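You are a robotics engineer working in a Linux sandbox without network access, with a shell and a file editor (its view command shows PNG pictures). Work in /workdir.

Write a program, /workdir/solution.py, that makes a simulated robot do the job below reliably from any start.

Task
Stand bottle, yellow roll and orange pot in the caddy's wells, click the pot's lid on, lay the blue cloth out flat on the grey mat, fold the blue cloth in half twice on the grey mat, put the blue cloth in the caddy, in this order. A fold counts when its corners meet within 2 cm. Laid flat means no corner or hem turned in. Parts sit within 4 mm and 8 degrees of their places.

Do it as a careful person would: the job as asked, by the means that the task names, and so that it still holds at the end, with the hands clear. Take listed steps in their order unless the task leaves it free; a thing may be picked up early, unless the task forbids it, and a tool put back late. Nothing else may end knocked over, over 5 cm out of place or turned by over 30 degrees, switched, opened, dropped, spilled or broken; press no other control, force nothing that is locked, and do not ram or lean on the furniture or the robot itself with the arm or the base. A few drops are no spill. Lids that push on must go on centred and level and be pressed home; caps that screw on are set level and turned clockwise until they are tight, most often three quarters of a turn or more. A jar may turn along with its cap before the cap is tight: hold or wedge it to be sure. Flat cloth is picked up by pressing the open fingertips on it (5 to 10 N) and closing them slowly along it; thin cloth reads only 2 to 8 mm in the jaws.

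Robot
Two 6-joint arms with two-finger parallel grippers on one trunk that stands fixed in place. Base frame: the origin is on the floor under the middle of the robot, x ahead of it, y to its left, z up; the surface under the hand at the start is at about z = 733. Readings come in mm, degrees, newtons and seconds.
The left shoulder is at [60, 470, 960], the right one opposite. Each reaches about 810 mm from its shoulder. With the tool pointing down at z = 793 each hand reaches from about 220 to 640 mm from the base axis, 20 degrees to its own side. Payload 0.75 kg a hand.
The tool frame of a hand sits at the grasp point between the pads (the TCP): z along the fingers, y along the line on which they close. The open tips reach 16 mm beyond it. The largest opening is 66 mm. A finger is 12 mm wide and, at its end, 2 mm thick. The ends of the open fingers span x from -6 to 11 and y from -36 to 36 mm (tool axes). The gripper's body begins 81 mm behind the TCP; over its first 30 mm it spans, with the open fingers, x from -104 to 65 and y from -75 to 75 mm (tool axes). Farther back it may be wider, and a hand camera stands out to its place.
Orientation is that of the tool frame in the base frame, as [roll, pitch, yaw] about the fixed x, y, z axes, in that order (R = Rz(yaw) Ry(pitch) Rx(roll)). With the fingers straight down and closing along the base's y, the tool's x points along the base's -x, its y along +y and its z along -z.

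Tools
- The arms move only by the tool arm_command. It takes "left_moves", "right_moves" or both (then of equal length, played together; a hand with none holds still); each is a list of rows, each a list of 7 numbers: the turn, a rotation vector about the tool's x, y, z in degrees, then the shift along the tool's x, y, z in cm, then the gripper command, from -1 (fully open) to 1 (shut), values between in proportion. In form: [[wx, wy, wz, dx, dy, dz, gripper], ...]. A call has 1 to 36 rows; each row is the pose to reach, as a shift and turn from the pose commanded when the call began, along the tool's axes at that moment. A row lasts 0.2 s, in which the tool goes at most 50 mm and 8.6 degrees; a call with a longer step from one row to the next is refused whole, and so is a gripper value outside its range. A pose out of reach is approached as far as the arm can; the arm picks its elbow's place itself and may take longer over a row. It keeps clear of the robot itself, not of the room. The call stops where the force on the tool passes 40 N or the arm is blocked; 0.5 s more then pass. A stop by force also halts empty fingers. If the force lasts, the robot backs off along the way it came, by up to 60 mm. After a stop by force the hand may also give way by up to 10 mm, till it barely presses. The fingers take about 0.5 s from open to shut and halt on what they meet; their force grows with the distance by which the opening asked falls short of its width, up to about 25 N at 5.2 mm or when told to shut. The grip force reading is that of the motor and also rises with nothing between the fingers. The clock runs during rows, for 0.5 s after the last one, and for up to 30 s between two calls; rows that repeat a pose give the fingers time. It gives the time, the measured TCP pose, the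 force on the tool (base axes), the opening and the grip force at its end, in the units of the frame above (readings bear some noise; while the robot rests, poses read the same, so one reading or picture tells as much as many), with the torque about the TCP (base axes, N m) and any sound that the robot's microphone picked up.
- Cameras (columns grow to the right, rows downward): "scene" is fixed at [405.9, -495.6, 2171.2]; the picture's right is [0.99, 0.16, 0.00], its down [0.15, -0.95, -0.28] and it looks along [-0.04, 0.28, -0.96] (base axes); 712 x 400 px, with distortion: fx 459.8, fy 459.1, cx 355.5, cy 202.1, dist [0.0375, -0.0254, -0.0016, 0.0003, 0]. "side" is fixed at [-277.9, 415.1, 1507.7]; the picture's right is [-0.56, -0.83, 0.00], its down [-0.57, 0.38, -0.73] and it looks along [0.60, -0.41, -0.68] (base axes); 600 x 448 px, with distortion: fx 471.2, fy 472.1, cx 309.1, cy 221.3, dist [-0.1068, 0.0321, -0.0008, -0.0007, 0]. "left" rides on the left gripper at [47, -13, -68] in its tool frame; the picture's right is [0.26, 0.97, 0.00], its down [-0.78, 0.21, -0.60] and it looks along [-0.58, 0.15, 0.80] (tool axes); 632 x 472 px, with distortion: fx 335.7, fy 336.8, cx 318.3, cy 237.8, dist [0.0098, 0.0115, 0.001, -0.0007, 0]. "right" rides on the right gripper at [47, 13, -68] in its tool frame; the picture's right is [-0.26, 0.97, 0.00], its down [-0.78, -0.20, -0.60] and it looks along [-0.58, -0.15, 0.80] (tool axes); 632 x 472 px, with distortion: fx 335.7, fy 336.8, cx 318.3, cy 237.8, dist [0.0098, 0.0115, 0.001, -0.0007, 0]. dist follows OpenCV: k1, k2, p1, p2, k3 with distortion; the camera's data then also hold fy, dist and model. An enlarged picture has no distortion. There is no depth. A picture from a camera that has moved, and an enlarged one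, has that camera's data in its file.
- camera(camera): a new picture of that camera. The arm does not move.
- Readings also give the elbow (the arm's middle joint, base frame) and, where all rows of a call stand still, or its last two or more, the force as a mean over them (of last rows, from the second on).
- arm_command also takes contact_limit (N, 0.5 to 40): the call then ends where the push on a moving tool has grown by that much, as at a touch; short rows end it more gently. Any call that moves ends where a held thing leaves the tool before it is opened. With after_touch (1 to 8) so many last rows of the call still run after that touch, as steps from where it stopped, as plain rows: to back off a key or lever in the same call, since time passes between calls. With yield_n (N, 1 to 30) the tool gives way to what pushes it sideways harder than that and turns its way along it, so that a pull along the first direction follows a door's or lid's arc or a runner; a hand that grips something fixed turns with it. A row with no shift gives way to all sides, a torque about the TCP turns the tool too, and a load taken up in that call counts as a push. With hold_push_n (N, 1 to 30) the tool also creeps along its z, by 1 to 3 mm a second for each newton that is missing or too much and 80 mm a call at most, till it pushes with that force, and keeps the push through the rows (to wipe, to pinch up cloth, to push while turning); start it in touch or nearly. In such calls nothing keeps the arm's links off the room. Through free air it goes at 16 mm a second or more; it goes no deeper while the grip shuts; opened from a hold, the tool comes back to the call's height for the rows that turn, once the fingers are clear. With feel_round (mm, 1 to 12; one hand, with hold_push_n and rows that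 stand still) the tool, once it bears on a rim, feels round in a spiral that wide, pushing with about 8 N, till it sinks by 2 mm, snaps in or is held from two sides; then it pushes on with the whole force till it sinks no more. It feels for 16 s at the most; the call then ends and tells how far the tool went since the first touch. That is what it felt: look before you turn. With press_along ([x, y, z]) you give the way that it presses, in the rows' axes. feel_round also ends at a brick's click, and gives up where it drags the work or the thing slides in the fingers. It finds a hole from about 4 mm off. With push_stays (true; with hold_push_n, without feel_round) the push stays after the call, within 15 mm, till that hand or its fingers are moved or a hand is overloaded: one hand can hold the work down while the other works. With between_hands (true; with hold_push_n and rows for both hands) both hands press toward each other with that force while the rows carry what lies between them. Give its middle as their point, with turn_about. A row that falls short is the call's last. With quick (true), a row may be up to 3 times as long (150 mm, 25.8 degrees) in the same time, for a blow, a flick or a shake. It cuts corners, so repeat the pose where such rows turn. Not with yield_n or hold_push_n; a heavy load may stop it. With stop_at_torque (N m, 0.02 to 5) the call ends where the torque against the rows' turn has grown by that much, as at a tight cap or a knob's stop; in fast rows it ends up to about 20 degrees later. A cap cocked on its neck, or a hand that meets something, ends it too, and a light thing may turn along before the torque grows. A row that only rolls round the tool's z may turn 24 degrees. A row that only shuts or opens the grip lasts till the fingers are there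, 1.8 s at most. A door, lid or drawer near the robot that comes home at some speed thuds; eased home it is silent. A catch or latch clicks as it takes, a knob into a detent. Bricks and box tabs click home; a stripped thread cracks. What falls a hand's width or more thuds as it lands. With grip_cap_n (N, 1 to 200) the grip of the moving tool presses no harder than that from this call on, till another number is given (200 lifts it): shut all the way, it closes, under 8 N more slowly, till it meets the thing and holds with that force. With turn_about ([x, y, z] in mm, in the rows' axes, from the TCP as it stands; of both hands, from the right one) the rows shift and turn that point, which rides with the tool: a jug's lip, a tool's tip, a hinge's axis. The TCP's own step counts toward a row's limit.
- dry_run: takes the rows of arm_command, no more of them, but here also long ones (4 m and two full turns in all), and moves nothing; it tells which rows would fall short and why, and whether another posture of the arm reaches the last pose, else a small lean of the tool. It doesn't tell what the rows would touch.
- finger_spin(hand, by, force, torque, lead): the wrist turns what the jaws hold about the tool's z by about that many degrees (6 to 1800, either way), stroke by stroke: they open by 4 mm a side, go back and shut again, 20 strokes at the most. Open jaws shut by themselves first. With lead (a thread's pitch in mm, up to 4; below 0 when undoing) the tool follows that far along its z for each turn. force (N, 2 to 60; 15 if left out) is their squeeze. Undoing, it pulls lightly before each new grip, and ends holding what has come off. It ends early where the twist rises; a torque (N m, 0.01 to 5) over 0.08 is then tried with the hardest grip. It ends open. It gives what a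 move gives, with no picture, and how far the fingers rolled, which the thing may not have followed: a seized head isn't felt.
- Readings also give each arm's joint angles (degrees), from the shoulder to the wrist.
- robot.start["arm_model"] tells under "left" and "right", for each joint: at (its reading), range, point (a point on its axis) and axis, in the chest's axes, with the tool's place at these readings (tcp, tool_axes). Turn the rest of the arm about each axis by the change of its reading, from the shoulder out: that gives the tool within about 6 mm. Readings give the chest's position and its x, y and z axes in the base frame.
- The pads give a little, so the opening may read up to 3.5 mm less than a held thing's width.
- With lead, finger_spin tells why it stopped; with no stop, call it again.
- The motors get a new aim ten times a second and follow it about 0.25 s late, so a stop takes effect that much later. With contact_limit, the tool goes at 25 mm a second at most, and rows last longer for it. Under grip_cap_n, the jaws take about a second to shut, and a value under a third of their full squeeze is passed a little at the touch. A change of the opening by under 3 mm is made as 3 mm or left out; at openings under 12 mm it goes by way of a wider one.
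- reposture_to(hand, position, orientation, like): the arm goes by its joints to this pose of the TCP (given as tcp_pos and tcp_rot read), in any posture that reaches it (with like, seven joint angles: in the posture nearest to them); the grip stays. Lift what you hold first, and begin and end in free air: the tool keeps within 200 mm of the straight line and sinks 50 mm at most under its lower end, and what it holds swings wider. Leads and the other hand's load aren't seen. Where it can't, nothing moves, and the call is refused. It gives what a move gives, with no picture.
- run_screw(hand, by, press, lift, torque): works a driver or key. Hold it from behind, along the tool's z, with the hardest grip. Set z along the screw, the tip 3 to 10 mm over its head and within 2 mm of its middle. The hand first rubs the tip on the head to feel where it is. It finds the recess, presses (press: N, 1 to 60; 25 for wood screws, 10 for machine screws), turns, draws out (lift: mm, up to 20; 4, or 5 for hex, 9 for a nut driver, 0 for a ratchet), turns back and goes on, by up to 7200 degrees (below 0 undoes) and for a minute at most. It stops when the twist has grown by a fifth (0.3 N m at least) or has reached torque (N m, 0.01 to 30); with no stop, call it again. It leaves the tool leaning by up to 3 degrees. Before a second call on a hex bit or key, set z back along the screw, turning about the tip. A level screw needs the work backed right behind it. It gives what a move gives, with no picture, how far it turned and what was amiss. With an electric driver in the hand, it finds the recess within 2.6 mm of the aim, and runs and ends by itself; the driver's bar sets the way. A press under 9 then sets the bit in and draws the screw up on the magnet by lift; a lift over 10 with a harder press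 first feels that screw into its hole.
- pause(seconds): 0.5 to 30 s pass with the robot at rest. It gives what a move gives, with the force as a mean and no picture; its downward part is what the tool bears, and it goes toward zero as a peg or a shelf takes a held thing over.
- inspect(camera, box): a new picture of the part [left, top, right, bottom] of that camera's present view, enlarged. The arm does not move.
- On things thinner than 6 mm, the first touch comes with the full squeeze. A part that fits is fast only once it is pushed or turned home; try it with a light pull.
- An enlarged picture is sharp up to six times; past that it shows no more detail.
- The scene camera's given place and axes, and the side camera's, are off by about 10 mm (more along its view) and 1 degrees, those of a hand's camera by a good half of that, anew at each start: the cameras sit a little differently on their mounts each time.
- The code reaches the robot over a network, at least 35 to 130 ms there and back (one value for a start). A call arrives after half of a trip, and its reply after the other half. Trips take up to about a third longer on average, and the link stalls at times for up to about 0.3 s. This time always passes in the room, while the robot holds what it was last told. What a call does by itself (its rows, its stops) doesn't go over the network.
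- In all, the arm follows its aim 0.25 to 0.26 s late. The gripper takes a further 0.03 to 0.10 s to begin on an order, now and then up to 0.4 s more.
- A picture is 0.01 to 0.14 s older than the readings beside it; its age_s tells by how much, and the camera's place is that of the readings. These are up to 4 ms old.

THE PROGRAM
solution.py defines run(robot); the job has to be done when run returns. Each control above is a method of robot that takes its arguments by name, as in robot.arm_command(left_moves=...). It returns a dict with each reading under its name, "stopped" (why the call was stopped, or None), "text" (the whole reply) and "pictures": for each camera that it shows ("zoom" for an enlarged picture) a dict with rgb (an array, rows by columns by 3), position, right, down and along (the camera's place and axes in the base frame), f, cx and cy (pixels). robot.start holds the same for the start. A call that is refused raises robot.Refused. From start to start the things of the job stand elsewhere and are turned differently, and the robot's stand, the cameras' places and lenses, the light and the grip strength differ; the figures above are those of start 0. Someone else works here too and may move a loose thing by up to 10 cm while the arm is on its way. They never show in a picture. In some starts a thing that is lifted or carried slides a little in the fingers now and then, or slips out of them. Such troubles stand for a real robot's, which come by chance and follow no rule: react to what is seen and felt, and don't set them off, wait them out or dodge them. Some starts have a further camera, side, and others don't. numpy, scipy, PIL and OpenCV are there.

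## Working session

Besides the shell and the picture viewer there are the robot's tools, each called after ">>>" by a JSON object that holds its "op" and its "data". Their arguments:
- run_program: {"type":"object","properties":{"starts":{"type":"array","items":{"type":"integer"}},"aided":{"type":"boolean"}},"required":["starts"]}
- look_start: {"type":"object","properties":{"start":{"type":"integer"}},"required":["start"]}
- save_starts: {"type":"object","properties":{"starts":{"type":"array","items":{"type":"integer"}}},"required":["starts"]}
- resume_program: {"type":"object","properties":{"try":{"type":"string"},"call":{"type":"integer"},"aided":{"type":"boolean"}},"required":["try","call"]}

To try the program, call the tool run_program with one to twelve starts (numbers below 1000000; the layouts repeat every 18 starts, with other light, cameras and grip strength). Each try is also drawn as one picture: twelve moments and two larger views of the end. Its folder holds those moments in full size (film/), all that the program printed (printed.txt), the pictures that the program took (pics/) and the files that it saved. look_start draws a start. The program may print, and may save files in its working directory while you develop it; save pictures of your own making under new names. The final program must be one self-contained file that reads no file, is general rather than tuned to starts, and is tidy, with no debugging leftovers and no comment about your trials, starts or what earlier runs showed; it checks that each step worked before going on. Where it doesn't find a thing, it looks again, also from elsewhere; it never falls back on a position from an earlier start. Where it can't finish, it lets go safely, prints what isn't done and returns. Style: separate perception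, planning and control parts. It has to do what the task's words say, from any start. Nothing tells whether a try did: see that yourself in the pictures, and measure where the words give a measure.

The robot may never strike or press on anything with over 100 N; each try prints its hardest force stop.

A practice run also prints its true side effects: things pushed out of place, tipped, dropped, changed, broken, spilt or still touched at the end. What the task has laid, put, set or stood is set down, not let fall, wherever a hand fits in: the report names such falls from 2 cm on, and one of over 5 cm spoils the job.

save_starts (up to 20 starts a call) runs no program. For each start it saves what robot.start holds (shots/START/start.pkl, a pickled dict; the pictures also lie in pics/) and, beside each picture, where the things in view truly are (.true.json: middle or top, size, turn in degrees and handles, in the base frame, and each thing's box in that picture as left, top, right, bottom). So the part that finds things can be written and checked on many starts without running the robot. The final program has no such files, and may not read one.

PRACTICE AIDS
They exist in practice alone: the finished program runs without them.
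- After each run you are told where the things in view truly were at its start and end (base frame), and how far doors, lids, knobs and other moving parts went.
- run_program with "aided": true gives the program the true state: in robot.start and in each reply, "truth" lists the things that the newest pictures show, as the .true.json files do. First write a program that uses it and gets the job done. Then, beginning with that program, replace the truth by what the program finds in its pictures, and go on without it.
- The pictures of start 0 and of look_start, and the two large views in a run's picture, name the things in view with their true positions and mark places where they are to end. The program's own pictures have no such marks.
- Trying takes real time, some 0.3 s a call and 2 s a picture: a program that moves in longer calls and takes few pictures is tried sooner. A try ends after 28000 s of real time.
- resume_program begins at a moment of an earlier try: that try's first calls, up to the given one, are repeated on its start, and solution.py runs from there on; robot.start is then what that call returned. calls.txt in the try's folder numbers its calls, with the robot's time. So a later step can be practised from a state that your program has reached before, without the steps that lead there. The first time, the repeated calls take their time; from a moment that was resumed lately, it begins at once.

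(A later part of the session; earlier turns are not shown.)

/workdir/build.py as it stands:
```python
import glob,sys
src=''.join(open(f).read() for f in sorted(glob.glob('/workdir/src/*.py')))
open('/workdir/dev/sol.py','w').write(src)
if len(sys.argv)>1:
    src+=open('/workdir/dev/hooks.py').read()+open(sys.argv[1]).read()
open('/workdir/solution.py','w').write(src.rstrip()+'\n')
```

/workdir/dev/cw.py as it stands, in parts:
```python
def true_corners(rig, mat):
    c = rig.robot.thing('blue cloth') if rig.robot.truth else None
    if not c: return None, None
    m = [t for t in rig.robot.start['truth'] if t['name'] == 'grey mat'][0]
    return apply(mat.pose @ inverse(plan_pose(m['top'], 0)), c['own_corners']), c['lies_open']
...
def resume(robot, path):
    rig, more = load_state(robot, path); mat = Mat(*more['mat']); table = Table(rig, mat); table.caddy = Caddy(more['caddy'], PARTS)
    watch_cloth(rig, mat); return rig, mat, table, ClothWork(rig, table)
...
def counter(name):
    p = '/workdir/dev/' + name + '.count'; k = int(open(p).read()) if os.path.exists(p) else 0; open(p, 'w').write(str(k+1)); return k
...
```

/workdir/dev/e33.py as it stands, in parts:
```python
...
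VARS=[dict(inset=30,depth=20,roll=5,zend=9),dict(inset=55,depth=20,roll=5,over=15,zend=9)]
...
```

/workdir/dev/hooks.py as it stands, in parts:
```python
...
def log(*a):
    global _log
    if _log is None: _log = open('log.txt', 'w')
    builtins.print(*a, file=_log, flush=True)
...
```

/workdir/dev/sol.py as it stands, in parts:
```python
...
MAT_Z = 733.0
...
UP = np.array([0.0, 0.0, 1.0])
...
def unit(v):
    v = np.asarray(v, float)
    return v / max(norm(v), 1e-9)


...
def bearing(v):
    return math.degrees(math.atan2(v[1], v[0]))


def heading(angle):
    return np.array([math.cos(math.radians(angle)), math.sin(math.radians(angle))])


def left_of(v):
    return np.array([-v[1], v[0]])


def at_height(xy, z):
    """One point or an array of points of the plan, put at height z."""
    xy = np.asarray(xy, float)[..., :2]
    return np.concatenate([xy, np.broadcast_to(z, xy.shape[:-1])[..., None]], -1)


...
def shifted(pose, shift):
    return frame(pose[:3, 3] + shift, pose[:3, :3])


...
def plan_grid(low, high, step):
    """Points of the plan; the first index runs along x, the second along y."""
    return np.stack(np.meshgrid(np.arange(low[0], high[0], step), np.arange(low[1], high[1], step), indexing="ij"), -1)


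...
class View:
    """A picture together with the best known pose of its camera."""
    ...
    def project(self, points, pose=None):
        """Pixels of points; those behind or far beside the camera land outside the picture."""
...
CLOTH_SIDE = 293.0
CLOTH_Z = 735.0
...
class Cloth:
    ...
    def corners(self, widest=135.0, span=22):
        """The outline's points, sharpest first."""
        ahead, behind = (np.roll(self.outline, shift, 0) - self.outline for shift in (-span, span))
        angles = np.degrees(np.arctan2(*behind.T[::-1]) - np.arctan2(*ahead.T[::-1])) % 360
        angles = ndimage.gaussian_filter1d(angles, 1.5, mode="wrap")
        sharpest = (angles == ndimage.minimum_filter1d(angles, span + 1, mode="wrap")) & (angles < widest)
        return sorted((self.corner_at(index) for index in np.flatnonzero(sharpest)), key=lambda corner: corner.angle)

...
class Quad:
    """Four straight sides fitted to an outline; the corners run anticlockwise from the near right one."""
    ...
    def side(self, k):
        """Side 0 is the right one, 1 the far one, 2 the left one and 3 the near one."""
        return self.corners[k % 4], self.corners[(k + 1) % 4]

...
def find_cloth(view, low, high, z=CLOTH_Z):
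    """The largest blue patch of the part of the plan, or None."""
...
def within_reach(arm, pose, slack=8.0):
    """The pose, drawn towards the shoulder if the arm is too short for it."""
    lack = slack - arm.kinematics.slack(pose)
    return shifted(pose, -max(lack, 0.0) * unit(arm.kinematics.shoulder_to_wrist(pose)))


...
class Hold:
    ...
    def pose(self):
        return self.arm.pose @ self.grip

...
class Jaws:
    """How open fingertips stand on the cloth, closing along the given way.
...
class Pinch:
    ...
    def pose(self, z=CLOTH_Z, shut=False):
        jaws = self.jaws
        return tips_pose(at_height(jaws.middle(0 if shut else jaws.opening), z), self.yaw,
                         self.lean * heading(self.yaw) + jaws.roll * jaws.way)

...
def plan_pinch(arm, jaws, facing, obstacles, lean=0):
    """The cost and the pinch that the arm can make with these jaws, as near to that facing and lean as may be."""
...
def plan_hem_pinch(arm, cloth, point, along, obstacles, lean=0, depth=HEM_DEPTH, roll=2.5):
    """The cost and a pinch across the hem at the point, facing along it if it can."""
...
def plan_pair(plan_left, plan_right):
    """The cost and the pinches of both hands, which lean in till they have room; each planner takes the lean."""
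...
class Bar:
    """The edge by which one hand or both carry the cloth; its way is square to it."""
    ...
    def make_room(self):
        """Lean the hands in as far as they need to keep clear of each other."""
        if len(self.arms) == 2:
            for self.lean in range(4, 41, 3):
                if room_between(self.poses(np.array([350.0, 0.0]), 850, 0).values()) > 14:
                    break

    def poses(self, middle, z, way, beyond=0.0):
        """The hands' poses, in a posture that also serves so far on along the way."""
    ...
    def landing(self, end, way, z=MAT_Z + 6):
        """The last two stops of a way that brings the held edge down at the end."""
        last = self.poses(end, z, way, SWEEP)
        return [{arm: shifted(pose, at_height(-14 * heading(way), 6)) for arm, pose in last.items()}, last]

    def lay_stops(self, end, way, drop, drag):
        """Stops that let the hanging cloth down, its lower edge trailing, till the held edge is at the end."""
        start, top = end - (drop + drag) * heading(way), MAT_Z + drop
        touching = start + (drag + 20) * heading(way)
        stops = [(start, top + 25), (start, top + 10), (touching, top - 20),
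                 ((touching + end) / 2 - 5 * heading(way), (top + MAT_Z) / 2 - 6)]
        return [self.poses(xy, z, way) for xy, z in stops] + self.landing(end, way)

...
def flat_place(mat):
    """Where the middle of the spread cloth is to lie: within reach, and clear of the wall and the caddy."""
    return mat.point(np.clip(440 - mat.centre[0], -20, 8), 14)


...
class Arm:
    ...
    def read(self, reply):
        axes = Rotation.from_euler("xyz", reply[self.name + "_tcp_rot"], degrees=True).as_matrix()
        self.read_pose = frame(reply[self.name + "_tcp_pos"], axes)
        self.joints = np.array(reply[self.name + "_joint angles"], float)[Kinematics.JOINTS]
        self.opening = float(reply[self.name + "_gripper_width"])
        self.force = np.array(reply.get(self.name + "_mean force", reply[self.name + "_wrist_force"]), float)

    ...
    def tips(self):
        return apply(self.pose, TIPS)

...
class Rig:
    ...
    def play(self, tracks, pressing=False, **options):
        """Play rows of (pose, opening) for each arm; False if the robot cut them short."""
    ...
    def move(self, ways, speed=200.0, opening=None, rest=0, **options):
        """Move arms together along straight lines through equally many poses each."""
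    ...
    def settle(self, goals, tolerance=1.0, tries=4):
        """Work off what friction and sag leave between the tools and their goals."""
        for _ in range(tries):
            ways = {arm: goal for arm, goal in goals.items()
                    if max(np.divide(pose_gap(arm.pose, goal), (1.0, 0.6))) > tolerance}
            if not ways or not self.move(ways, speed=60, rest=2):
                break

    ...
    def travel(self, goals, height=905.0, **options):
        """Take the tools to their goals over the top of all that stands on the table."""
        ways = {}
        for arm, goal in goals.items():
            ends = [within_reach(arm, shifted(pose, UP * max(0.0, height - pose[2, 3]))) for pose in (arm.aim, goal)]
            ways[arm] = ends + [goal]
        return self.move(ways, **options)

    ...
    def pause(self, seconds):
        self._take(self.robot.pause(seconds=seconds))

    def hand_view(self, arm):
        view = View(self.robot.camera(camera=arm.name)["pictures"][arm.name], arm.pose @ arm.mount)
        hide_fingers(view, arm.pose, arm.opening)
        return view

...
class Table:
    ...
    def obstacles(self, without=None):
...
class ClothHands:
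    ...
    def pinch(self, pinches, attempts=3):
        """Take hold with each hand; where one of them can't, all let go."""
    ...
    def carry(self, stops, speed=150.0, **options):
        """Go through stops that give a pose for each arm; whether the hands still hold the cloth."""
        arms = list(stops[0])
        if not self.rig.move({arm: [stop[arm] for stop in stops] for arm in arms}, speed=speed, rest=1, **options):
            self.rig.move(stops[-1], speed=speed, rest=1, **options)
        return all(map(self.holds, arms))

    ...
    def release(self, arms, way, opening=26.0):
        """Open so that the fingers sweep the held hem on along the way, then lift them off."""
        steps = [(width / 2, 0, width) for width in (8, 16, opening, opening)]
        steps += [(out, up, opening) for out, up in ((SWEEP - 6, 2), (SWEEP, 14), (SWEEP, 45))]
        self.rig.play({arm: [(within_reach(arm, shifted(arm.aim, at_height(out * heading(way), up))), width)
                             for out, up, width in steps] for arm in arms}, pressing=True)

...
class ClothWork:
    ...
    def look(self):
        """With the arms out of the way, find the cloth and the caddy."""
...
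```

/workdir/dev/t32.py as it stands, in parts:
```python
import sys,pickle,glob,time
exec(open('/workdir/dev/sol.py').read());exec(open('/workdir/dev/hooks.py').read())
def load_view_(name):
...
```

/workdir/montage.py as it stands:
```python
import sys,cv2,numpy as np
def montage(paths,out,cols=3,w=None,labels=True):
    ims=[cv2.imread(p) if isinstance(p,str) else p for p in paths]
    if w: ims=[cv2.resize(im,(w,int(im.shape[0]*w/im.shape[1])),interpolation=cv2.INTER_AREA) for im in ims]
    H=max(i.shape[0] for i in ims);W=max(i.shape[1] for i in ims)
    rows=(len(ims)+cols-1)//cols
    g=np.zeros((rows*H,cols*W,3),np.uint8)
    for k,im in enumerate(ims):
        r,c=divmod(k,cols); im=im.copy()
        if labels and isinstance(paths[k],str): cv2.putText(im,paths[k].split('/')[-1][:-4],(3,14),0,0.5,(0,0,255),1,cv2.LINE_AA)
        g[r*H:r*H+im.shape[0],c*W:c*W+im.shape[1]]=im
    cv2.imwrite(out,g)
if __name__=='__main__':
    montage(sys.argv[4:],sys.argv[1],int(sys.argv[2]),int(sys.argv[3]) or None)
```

View /workdir/pics/m.png

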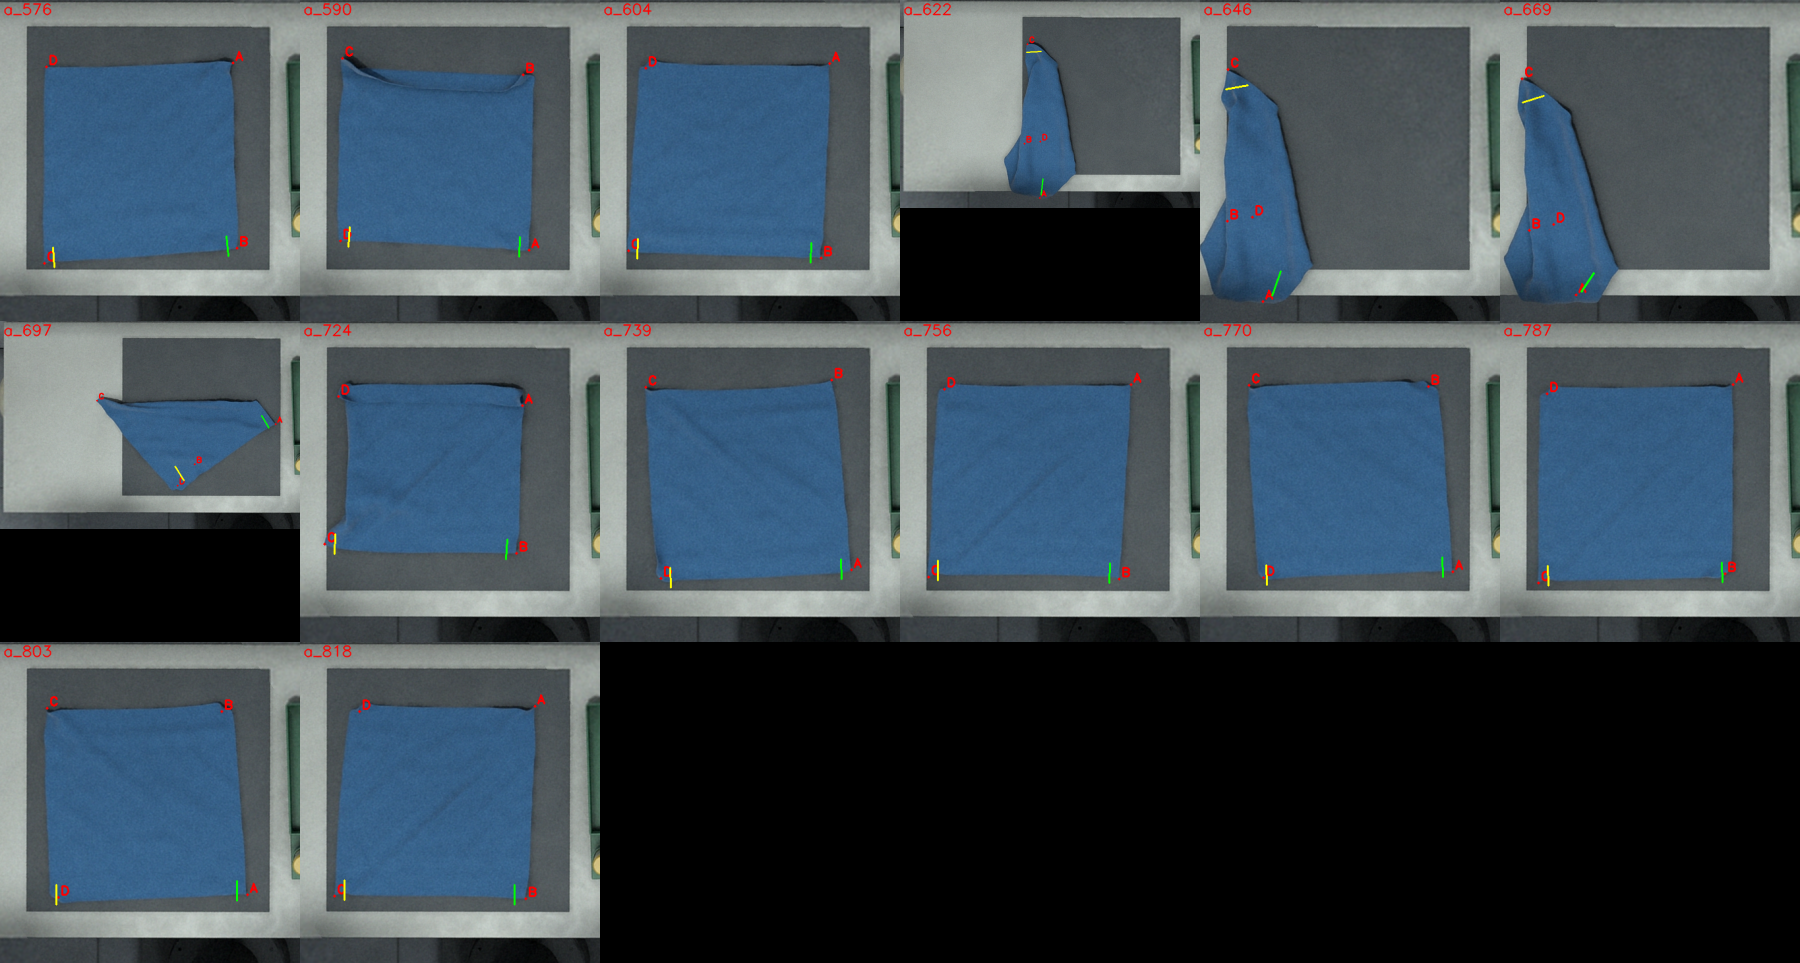

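```bash
cd /workdir; cat > dev/t33.py <<'E'
import sys,pickle,glob,time
exec(open('/workdir/dev/sol.py').read())
def load_view_(name):
    v=View.__new__(View);v.__dict__.update(pickle.load(open(name+'.view','rb')));v.rgb=cv2.imread(name+'.png')[...,::-1].astype(np.float32);v.fields={};return v
cols=[]
for f in sys.argv[1:]:
    v=load_view_(f[:-5]);c=find_cloth(v,np.array([205,-300]),np.array([700,500]))
    if c.spread<.88: continue
    q=Quad(c);col=[]
    for k in (2,1,3,0):
        P=plan_grid(q.corners[k]-np.array([35,35])+15*np.sign(c.centre-q.corners[k]),q.corners[k]+np.array([35,35])+15*np.sign(c.centre-q.corners[k])-.1,.4);px=v.project(at_height(P,735)).astype(np.float32)
        im=np.ascontiguousarray(cv2.remap(v.rgb,px[...,0],px[...,1],cv2.INTER_CUBIC)[::-1,::-1,::-1]*1.4).clip(0,255).astype(np.uint8)
        cv2.putText(im,'%s %.0f'%(f[-8:-5],q.blunt[k]),(50,95),0,.55,(0,0,255),1);col.append(im[:174,:174])
    cols.append(np.concatenate(col,0))
cv2.imwrite('/workdir/pics/m.png',np.concatenate(cols,1))
E
python3 dev/t33.py runs/037_start2/v_*.view
```

```text
(no output)
```

View /workdir/pics/m.png

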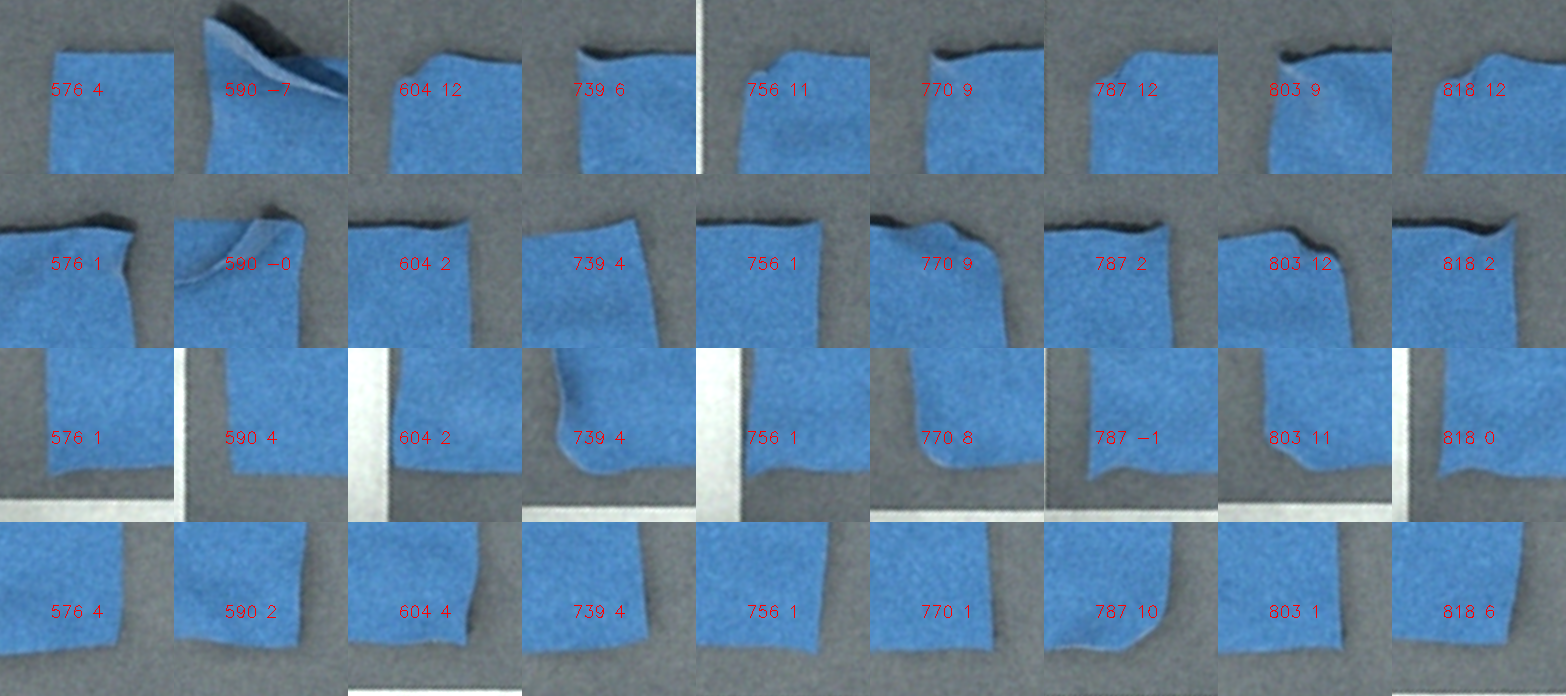

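```bash
cd /workdir; cat >> dev/cw.py <<'E'
def brief(work):
    c = work.look(); q = Quad(c); C, op = true_corners(work.rig, work.mat)
    return c, q
def test_lay(work, q, style='hem', inset=35, depth=20, roll=2.5, flip=True, sweep=None, iron=False, zend=6, slack=1):
    rig, H, ob, mat = work.rig, work.hands, work.table.obstacles(), work.mat; L, R = rig.arms; P, Q = q.side(3); e = unit(Q-P); n = left_of(e)
    def one(arm, p, e_, lean):
        if style == 'hem': return plan_hem_pinch(arm, q.cloth, p+inset*e_, e_, ob, lean, depth, roll)
        if style == 'face': return plan_pinch(arm, Jaws(p+inset*e_+depth*n, n, 30), bearing(e_), ob, lean)
        if style == 'diag': return plan_pinch(arm, Jaws(p+inset*e_+depth*n, unit(n-e_), 30), bearing(e_+n), ob, lean)
        if style == 'along': return plan_pinch(arm, Jaws(p+inset*e_+depth*n, e_, 30), 0, ob, 0)
    ps = plan_pair(lambda l: one(L, P, e, l), lambda l: one(R, Q, -e, l))[1]
    if not H.pinch(ps): return
    bar = Bar(ps, ob); bar.length = CLOTH_SIDE-2*inset-slack-(20 if style == 'diag' else 0)*.5; bar.make_room(); drop = CLOTH_SIDE-depth
    way = 0 if flip else 180; w = heading(way)
    if not flip:
        op = bar.poses; bar.poses = lambda m, z, wy, beyond=0: op(m, z, 0, -beyond)
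    end = flat_place(mat)+(CLOTH_SIDE/2-depth-3)*w; start = end-(drop+45)*w
    H.carry([bar.poses(bar.middle, 880, bar.way), bar.poses(start, MAT_Z+drop+25, way)], speed=200)
    stops = bar.lay_stops(end, way, drop, 45); stops[-2:] = bar.landing(end, way, MAT_Z+zend)
    H.carry(stops, pressing=True); v = rig.hand_view(L); cv2.imwrite('h_%03d.png' % rig.robot.n, v.rgb[60:400, 110:530, ::-1]); log('  end z', L.tips[2].round(1), R.tips[2].round(1))
    if sweep is None: H.release(bar.arms, way)
    else:
        steps = [(x/2, 0, x) for x in (8, 16, 26, 26)]+[(13+sweep*s, 0, 26) for s in (.33, .67, 1)]+[(16+sweep, 14, 26), (16+sweep, 45, 26)]
        rig.play({a: [(within_reach(a, shifted(a.aim, at_height(o*w, u))), x) for o, u, x in steps] for a in rig.arms}, pressing=True)
def lay_series(work, VARS):
    c, q = brief(work)
    for V in VARS:
        if c.spread < .8: break
        log('VAR', V); test_lay(work, q, **V); c, q = brief(work); log('    z', true_corners(work.rig, work.mat)[0][:, 2].round())
E
cat > dev/e34.py <<'E'
exec(open('/workdir/dev/cw.py').read())
SETS=[[dict(inset=35)]*2+[dict(inset=35,sweep=22,zend=5)]*2+[dict(inset=35,depth=30,sweep=26,zend=5)]*2,
[dict(style='diag',inset=20,depth=20)]*2+[dict(style='diag',inset=20,depth=20,flip=False)]*2+[dict(style='face',inset=30,depth=22,flip=False)]*2]
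def run(robot):
    rig,mat,table,work=resume(robot,'/workdir/runs/035_start2/flat.pkl');lay_series(work,SETS[counter('e34')])
E
python3 build.py dev/e34.py; cat > cl.sh <<'E'
for d in $(ls -d /workdir/runs/* | tail -${1:-1}); do echo $d; sed -e "s/'hem', 'roll', //g; s/'spot', 'roll', 0.0, //g; s/'yaw', //g; s/'lean', //g; s/'->', //g; s/diam [0-9]* len/len/" $d/log.txt | grep -v "${X:-^$}" | cut -c1-${W:-170}; tail -3 $d/printed.txt | cut -c1-200; done
E
```

```text
(no output)
```

>>> {"op": "resume_program", "data": {"try": "035_start2", "call": 573, "aided": true}}

```text
start 2: the program ran to its end; ended at 855 s after 86 calls; force stops 0; side effects: none; picture: runs/038_start2/film.png
truly, at the start (base frame, mm): caddy middle [476.0, -285.0, 745.0], turned 93.0 degrees; small cleaner bottle middle [351.0, 305.0, 782.0], turned 11.0 degrees; bag roll middle [495.0, 275.0, 772.0], turned 150.0 degrees; shard pot middle [299.0, 460.0, 760.0], turned 9.0 degrees; shard pot lid middle [477.0, 379.0, 743.0], turned 96.0 degrees; blue cloth middle [643.0, 373.0, 747.0], its own corners [[682.0, 446.0, 731.0], [636.0, 381.0, 731.0], [554.0, 298.0, 731.0], [687.0, 349.0, 731.0]], 20% lying open; grey mat top [475.0, 29.0, 733.0], turned -90.0 degrees; caddy top [511.0, -283.0, 734.0], turned 93.0 degrees
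truly, at the end (base frame, mm): caddy middle [476.0, -283.0, 745.0], turned 92.0 degrees; small cleaner bottle middle [381.0, -357.0, 786.0], turned 50.0 degrees; bag roll middle [376.0, -209.0, 776.0], turned 84.0 degrees; shard pot middle [377.0, -281.0, 764.0], turned -44.0 degrees; shard pot lid middle [377.0, -281.0, 801.0], turned 94.0 degrees; blue cloth middle [484.0, 42.0, 736.0], its own corners [[637.0, -89.0, 750.0], [371.0, -91.0, 734.0], [339.0, 179.0, 745.0], [593.0, 157.0, 752.0]], 90% lying open; grey mat top [475.0, 29.0, 733.0], turned -90.0 degrees; caddy top [511.0, -282.0, 734.0], turned 92.0 degrees; blue tablet carton middle [268.0, -555.0, 738.0], turned 3.0 degrees
[ WARN:0@27.626] global loadsave.cpp:1063 imwrite_ Unsupported depth image for selected encoder is fallbacked to CV_8U.
```

>>> {"op": "resume_program", "data": {"try": "035_start2", "call": 573, "aided": true}}

```text
start 2: the program ran to its end; ended at 734 s after 25 calls; force stops 0; side effects: none; picture: runs/039_start2/film.png
truly, at the start (base frame, mm): caddy middle [476.0, -285.0, 745.0], turned 93.0 degrees; small cleaner bottle middle [351.0, 305.0, 782.0], turned 11.0 degrees; bag roll middle [495.0, 275.0, 772.0], turned 150.0 degrees; shard pot middle [299.0, 460.0, 760.0], turned 9.0 degrees; shard pot lid middle [477.0, 379.0, 743.0], turned 96.0 degrees; blue cloth middle [643.0, 373.0, 747.0], its own corners [[682.0, 446.0, 731.0], [636.0, 381.0, 731.0], [554.0, 298.0, 731.0], [687.0, 349.0, 731.0]], 20% lying open; grey mat top [475.0, 29.0, 733.0], turned -90.0 degrees; caddy top [511.0, -283.0, 734.0], turned 93.0 degrees
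truly, at the end (base frame, mm): caddy middle [476.0, -283.0, 745.0], turned 92.0 degrees; small cleaner bottle middle [381.0, -357.0, 786.0], turned 50.0 degrees; bag roll middle [376.0, -209.0, 776.0], turned 84.0 degrees; shard pot middle [377.0, -281.0, 764.0], turned -44.0 degrees; shard pot lid middle [377.0, -281.0, 801.0], turned 94.0 degrees; blue cloth middle [490.0, 36.0, 736.0], its own corners [[357.0, -117.0, 741.0], [575.0, -88.0, 742.0], [569.0, 181.0, 751.0], [356.0, 174.0, 734.0]], 80% lying open; grey mat top [475.0, 29.0, 733.0], turned -90.0 degrees; caddy top [511.0, -282.0, 734.0], turned 92.0 degrees
[ WARN:0@89.161] global loadsave.cpp:1063 imwrite_ Unsupported depth image for selected encoder is fallbacked to CV_8U.
```

```bash
cd /workdir; bash cl.sh 2; python3 dev/t33.py $(ls runs/038_start2/v_*.view | tail -n +2) $(ls runs/039_start2/v_*.view | tail -n +2); python3 montage.py pics/m2.png 6 280 runs/03[89]_start2/h_*.png
```

```text
/workdir/runs/038_start2
LOOK 576 0.97 spread 0.98 len [287. 282. 296. 296.] skew 4 blunt [5.2 1.3 2.7 0.6] wav 3.5 c [-17.  13.]
VAR {'inset': 35}
     ._pinch ('l', 2.5, -86, 18, 2.0) ('r', 2.5, 94, 18, 1.9)
  end z 739.2 739.7
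LOOK 590 0.98 spread 0.99 len [286. 295. 296. 289.] skew 3 blunt [0.8 6.9 5.4 3.8] wav 2.9 c [-4. -8.]
    z [741. 750. 734. 734.]
VAR {'inset': 35}
     ._pinch ('l', 2.5, -81, 18, 2.4) ('r', 2.5, 99, 6, 2.0)
  end z 738.7 740.7
LOOK 603 0.96 spread 0.98 len [280. 291. 291. 290.] skew 3 blunt [9.9 5.1 3.4 0.5] wav 5.1 c [ 1. 27.]
    z [740. 734. 737. 750.]
VAR {'inset': 35, 'sweep': 22, 'zend': 5}
     ._pinch ('l', 2.5, -92, 18, 2.4) ('r', 2.5, 88, 18, 2.2)
  end z 737.4 738.4
LOOK 616 0.97 spread 0.99 len [294. 295. 288. 286.] skew 2 blunt [ 0.3 16.5  4.5 11.2] wav 6.5 c [17. 13.]
    z [734. 751. 734. 734.]
VAR {'inset': 35, 'sweep': 22, 'zend': 5}
     ._pinch ('l', 2.5, -88, 18, 1.9) ('r', 2.5, 92, 18, 2.0)
  end z 738.9 739.4
LOOK 630 0.97 spread 0.98 len [295. 289. 289. 291.] skew 2 blunt [15.6  5.6 10.9  1.3] wav 6.5 c [24. 22.]
    z [735. 734. 746. 749.]
VAR {'inset': 35, 'depth': 30, 'sweep': 26, 'zend': 5}
     ._pinch ('l', 2.5, -90, 18, 2.7) ('r', 2.5, 90, 18, 2.6)
  end z 737.8 739.6
LOOK 643 0.94 spread 0.95 len [278. 289. 293. 295.] skew 3 blunt [17.7 14.4  3.5 20.9] wav 8.1 c [19.  4.]
    z [734. 751. 734. 734.]
VAR {'inset': 35, 'depth': 30, 'sweep': 26, 'zend': 5}
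     ._pinch ('l', 2.5, -82, 18, 2.0) ('r', 2.5, 98, 15, 8.8)
  end z 737.0 741.1
LOOK 659 0.9 spread 0.92 len [291. 296. 244. 291.] skew 9 blunt [16.3  7.1  7.2  2.3] wav 13.8 c [ 2. 14.]
    z [750. 734. 745. 752.]
[ WARN:0@27.626] global loadsave.cpp:1063 imwrite_ Unsupported depth image for selected encoder is fallbacked to CV_8U.
/workdir/runs/039_start2
LOOK 576 0.97 spread 0.98 len [287. 282. 296. 296.] skew 4 blunt [5.2 1.3 2.7 0.6] wav 3.5 c [-17.  13.]
VAR {'style': 'diag', 'inset': 20, 'depth': 20}
     ._pinch ('l', -41, 3, 2.4) ('r', 49, 3, 0.0)
     ._pinch ('r', 49, 3, 1.9)
  end z 741.2 740.3
LOOK 598 0.8 spread 0.79 len [216. 283. 252. 291.] skew 11 blunt [ 1.4 10.1  3.8  4.1] wav 19.4 c [-3.  6.]
    z [741. 742. 751. 734.]
[ WARN:0@89.161] global loadsave.cpp:1063 imwrite_ Unsupported depth image for selected encoder is fallbacked to CV_8U.
```

View /workdir/pics/m.png

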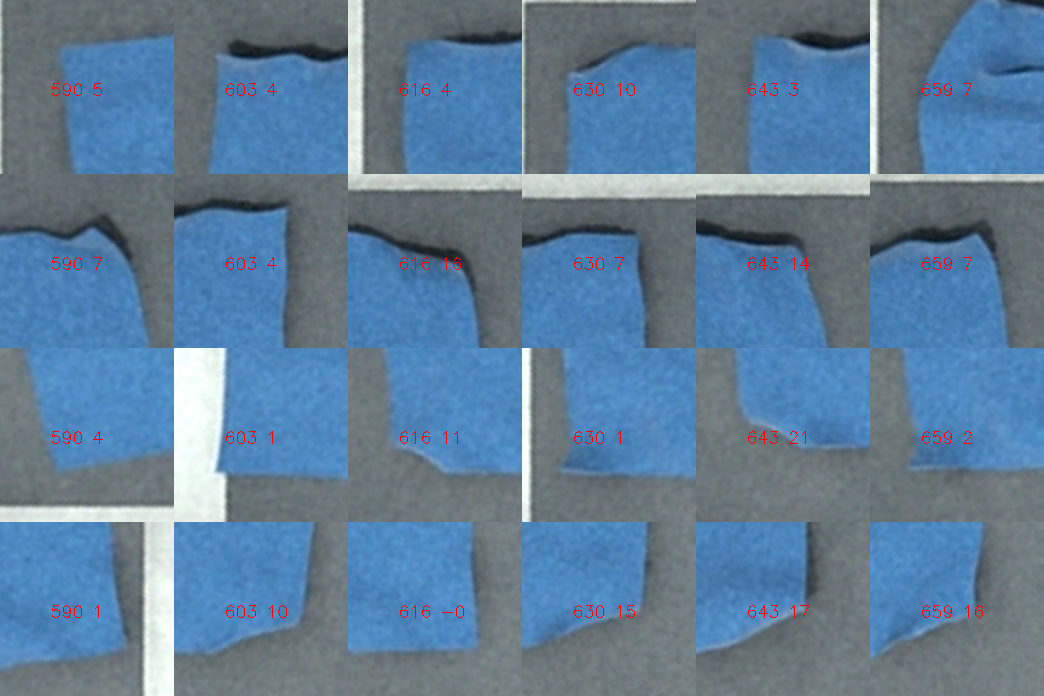

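View /workdir/pics/m2.png

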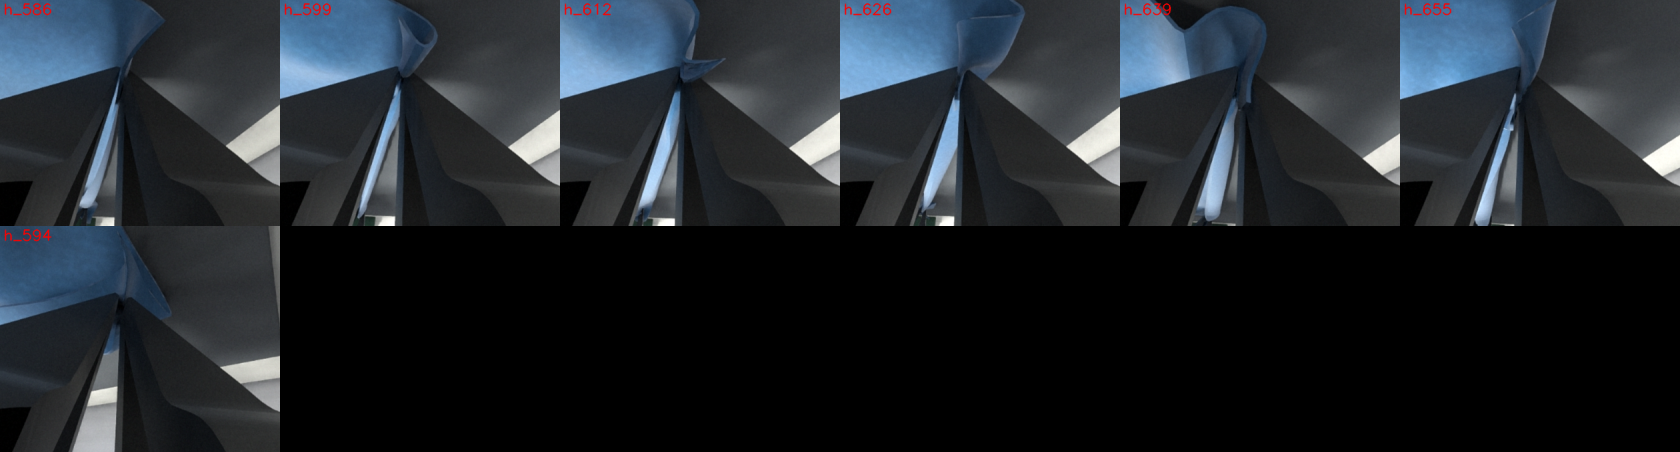

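```bash
cd /workdir; cat >> dev/cw.py <<'E'
def iron(work, q, side, inset=35, depth=32, span=46, roll=-1.0, push=5, dwell=0):
    rig, ob = work.rig, work.table.obstacles(); L, R = rig.arms; P, Q = q.side(3) if side == 'near' else q.side(1)[::-1]; e = unit(Q-P)
    n = left_of(e)*(1 if side == 'near' else -1)
    def one(arm, p, e_, lean): return plan_pinch(arm, Jaws(p+inset*e_+depth*n, n, span, roll, True), bearing(e_), ob, lean)
    ps = plan_pair(lambda l: one(L, P, e, l), lambda l: one(R, Q, -e, l))[1]
    if not ps: log('no iron plan'); return
    rig.travel({p.arm: p.pose(CLOTH_Z+40, True) for p in ps}, height=880, opening=0); rig.settle({p.arm: p.pose(CLOTH_Z+16, True) for p in ps}, 1.5)
    rig.move({p.arm: p.pose(CLOTH_Z+5, True) for p in ps}, speed=40, pressing=True)
    rig.play({p.arm: [(p.arm.aim, 0)]*8 for p in ps}, hold_push_n=push)
    ws = list(np.linspace(0, span, 13)[1:]); ws = ws[:5]+[ws[4]]*dwell+ws[5:]
    rig.play({p.arm: [(shifted(p.arm.aim, at_height(-n*w/2, 0)), w) for w in ws] for p in ps}, hold_push_n=push)
    rig.move({p.arm: shifted(p.arm.aim, 40*UP) for p in ps}, speed=60); log('  ironed', side, [p.lean for p in ps])
def zlook(work, tag):
    c, q = brief(work); log('   ', tag, 'z', true_corners(work.rig, work.mat)[0][:, 2].round()); return q
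E
cat > dev/e35.py <<'E'
exec(open('/workdir/dev/cw.py').read())
def run(robot):
    rig,mat,table,work=resume(robot,'/workdir/runs/035_start2/flat.pkl');q=zlook(work,'start')
    if counter('e35')==0:
        test_lay(work,q,inset=35);q=zlook(work,'flip')
        rig.pause(30);q=zlook(work,'30s');rig.pause(30);rig.pause(30);q=zlook(work,'90s')
        test_lay(work,q,inset=35);q=zlook(work,'flip')
        iron(work,q,'near');q=zlook(work,'iron near')
        iron(work,q,'far');q=zlook(work,'iron far')
    else:
        for V in (dict(inset=35),dict(inset=35),dict(inset=55),dict(inset=55)):
            test_lay(work,q,flip=False,**V);q=zlook(work,'toward')
E
python3 build.py dev/e35.py
```

```text
(no output)
```

>>> {"op": "resume_program", "data": {"try": "035_start2", "call": 573, "aided": true}}

```text
start 2: the program ran to its end; ended at 857 s after 50 calls; force stops 0; side effects: none; picture: runs/040_start2/film.png
truly, at the start (base frame, mm): caddy middle [476.0, -285.0, 745.0], turned 93.0 degrees; small cleaner bottle middle [351.0, 305.0, 782.0], turned 11.0 degrees; bag roll middle [495.0, 275.0, 772.0], turned 150.0 degrees; shard pot middle [299.0, 460.0, 760.0], turned 9.0 degrees; shard pot lid middle [477.0, 379.0, 743.0], turned 96.0 degrees; blue cloth middle [643.0, 373.0, 747.0], its own corners [[682.0, 446.0, 731.0], [636.0, 381.0, 731.0], [554.0, 298.0, 731.0], [687.0, 349.0, 731.0]], 20% lying open; grey mat top [475.0, 29.0, 733.0], turned -90.0 degrees; caddy top [511.0, -283.0, 734.0], turned 93.0 degrees
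truly, at the end (base frame, mm): caddy middle [476.0, -283.0, 745.0], turned 92.0 degrees; small cleaner bottle middle [381.0, -357.0, 786.0], turned 50.0 degrees; bag roll middle [376.0, -209.0, 776.0], turned 84.0 degrees; shard pot middle [377.0, -281.0, 764.0], turned -44.0 degrees; shard pot lid middle [377.0, -281.0, 801.0], turned 94.0 degrees; blue cloth middle [452.0, 46.0, 735.0], its own corners [[590.0, -108.0, 740.0], [303.0, -94.0, 735.0], [311.0, 198.0, 736.0], [598.0, 184.0, 745.0]], 98% lying open; grey mat top [475.0, 29.0, 733.0], turned -90.0 degrees; caddy top [511.0, -282.0, 734.0], turned 92.0 degrees
[ WARN:0@31.809] global loadsave.cpp:1063 imwrite_ Unsupported depth image for selected encoder is fallbacked to CV_8U.
```

>>> {"op": "resume_program", "data": {"try": "035_start2", "call": 573, "aided": true}}

```text
start 2: the program ran to its end; ended at 797 s after 58 calls; force stops 0; side effects: none; picture: runs/041_start2/film.png
truly, at the start (base frame, mm): caddy middle [476.0, -285.0, 745.0], turned 93.0 degrees; small cleaner bottle middle [351.0, 305.0, 782.0], turned 11.0 degrees; bag roll middle [495.0, 275.0, 772.0], turned 150.0 degrees; shard pot middle [299.0, 460.0, 760.0], turned 9.0 degrees; shard pot lid middle [477.0, 379.0, 743.0], turned 96.0 degrees; blue cloth middle [643.0, 373.0, 747.0], its own corners [[682.0, 446.0, 731.0], [636.0, 381.0, 731.0], [554.0, 298.0, 731.0], [687.0, 349.0, 731.0]], 20% lying open; grey mat top [475.0, 29.0, 733.0], turned -90.0 degrees; caddy top [511.0, -283.0, 734.0], turned 93.0 degrees
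truly, at the end (base frame, mm): caddy middle [476.0, -283.0, 745.0], turned 92.0 degrees; small cleaner bottle middle [381.0, -357.0, 786.0], turned 50.0 degrees; bag roll middle [376.0, -209.0, 776.0], turned 84.0 degrees; shard pot middle [377.0, -281.0, 764.0], turned -44.0 degrees; shard pot lid middle [377.0, -281.0, 801.0], turned 94.0 degrees; blue cloth middle [460.0, 44.0, 735.0], its own corners [[611.0, -97.0, 734.0], [320.0, -103.0, 736.0], [312.0, 182.0, 738.0], [597.0, 193.0, 737.0]], 97% lying open; grey mat top [475.0, 29.0, 733.0], turned -90.0 degrees; caddy top [511.0, -282.0, 734.0], turned 92.0 degrees; blue tablet carton middle [268.0, -555.0, 738.0], turned 3.0 degrees
[ WARN:0@30.063] global loadsave.cpp:1063 imwrite_ Unsupported depth image for selected encoder is fallbacked to CV_8U.
```

```bash
cd /workdir; X="end z\|WARN" bash cl.sh 2; python3 dev/t33.py $(ls runs/040_start2/v_*.view | tail -n +2) $(ls runs/041_start2/v_*.view | tail -n +2)
```

```text
/workdir/runs/040_start2
LOOK 576 0.97 spread 0.98 len [287. 282. 296. 296.] skew 4 blunt [5.2 1.3 2.7 0.6] wav 3.5 c [-17.  13.]
    start z [745. 738. 740. 736.]
     ._pinch ('l', 2.5, -86, 18, 1.7) ('r', 2.5, 94, 18, 2.0)
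LOOK 590 0.96 spread 0.97 len [274. 289. 296. 292.] skew 5 blunt [0.8 4.3 4.3 4.3] wav 2.8 c [-2. -6.]
    flip z [741. 735. 734. 734.]
LOOK 593 0.96 spread 0.97 len [274. 290. 297. 292.] skew 5 blunt [1.5 4.  5.2 4.3] wav 2.6 c [-2. -6.]
    30s z [741. 735. 734. 734.]
LOOK 597 0.96 spread 0.97 len [274. 289. 296. 292.] skew 5 blunt [0.7 4.1 4.5 4.3] wav 2.8 c [-2. -6.]
    90s z [741. 735. 734. 734.]
     ._pinch ('l', 2.5, -80, 18, 2.6) ('r', 2.5, 100, 3, 2.0)
LOOK 610 0.94 spread 0.96 len [277. 273. 295. 294.] skew 6 blunt [0.9 0.2 4.2 1.6] wav 6.5 c [-5. 19.]
    flip z [742. 736. 736. 746.]
  ironed near [18, 18]
LOOK 621 0.98 spread 0.99 len [292. 283. 295. 287.] skew 1 blunt [2.5 2.  3.9 2.2] wav 5.2 c [-24.  18.]
    iron near z [740. 735. 736. 745.]
no iron plan
LOOK 623 0.98 spread 0.99 len [292. 282. 295. 288.] skew 1 blunt [3.  0.3 4.1 2.3] wav 5.2 c [-24.  18.]
    iron far z [740. 735. 736. 745.]
[ WARN:0@31.809] global loadsave.cpp:1063 imwrite_ Unsupported depth image for selected encoder is fallbacked to CV_8U.
/workdir/runs/041_start2
LOOK 576 0.97 spread 0.98 len [287. 282. 296. 296.] skew 4 blunt [5.2 1.3 2.7 0.6] wav 3.5 c [-17.  13.]
    start z [745. 738. 740. 736.]
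     ._pinch ('l', 2.5, -86, 18, 2.0) ('r', 2.5, 94, 18, 2.6)
LOOK 589 0.98 spread 0.99 len [288. 293. 297. 290.] skew 3 blunt [5.5 2.4 3.2 1.4] wav 2.9 c [-8. -4.]
    toward z [737. 738. 739. 736.]
     ._pinch ('l', 2.5, -93, 18, 1.9) ('r', 2.5, 87, 18, 2.4)
LOOK 602 0.98 spread 0.99 len [288. 293. 298. 287.] skew 3 blunt [4.9 2.4 3.2 1.1] wav 3.2 c [-10.  -4.]
    toward z [737. 741. 742. 736.]
     ._pinch ('l', 2.5, -93, 27, 1.9) ('r', 2.5, 87, 27, 1.9)
LOOK 615 0.98 spread 0.99 len [287. 292. 299. 289.] skew 2 blunt [7.3 1.2 3.2 1.4] wav 9.7 c [-21.  -6.]
    toward z [736. 735. 739. 735.]
     ._pinch ('l', 2.5, -93, 27, 2.0) ('r', 2.5, 87, 27, 2.2)
LOOK 631 0.97 spread 0.97 len [283. 291. 287. 289.] skew 2 blunt [1.3 1.1 3.1 2.8] wav 4.8 c [-12.  16.]
    toward z [734. 736. 738. 737.]
[ WARN:0@30.063] global loadsave.cpp:1063 imwrite_ Unsupported depth image for selected encoder is fallbacked to CV_8U.
```

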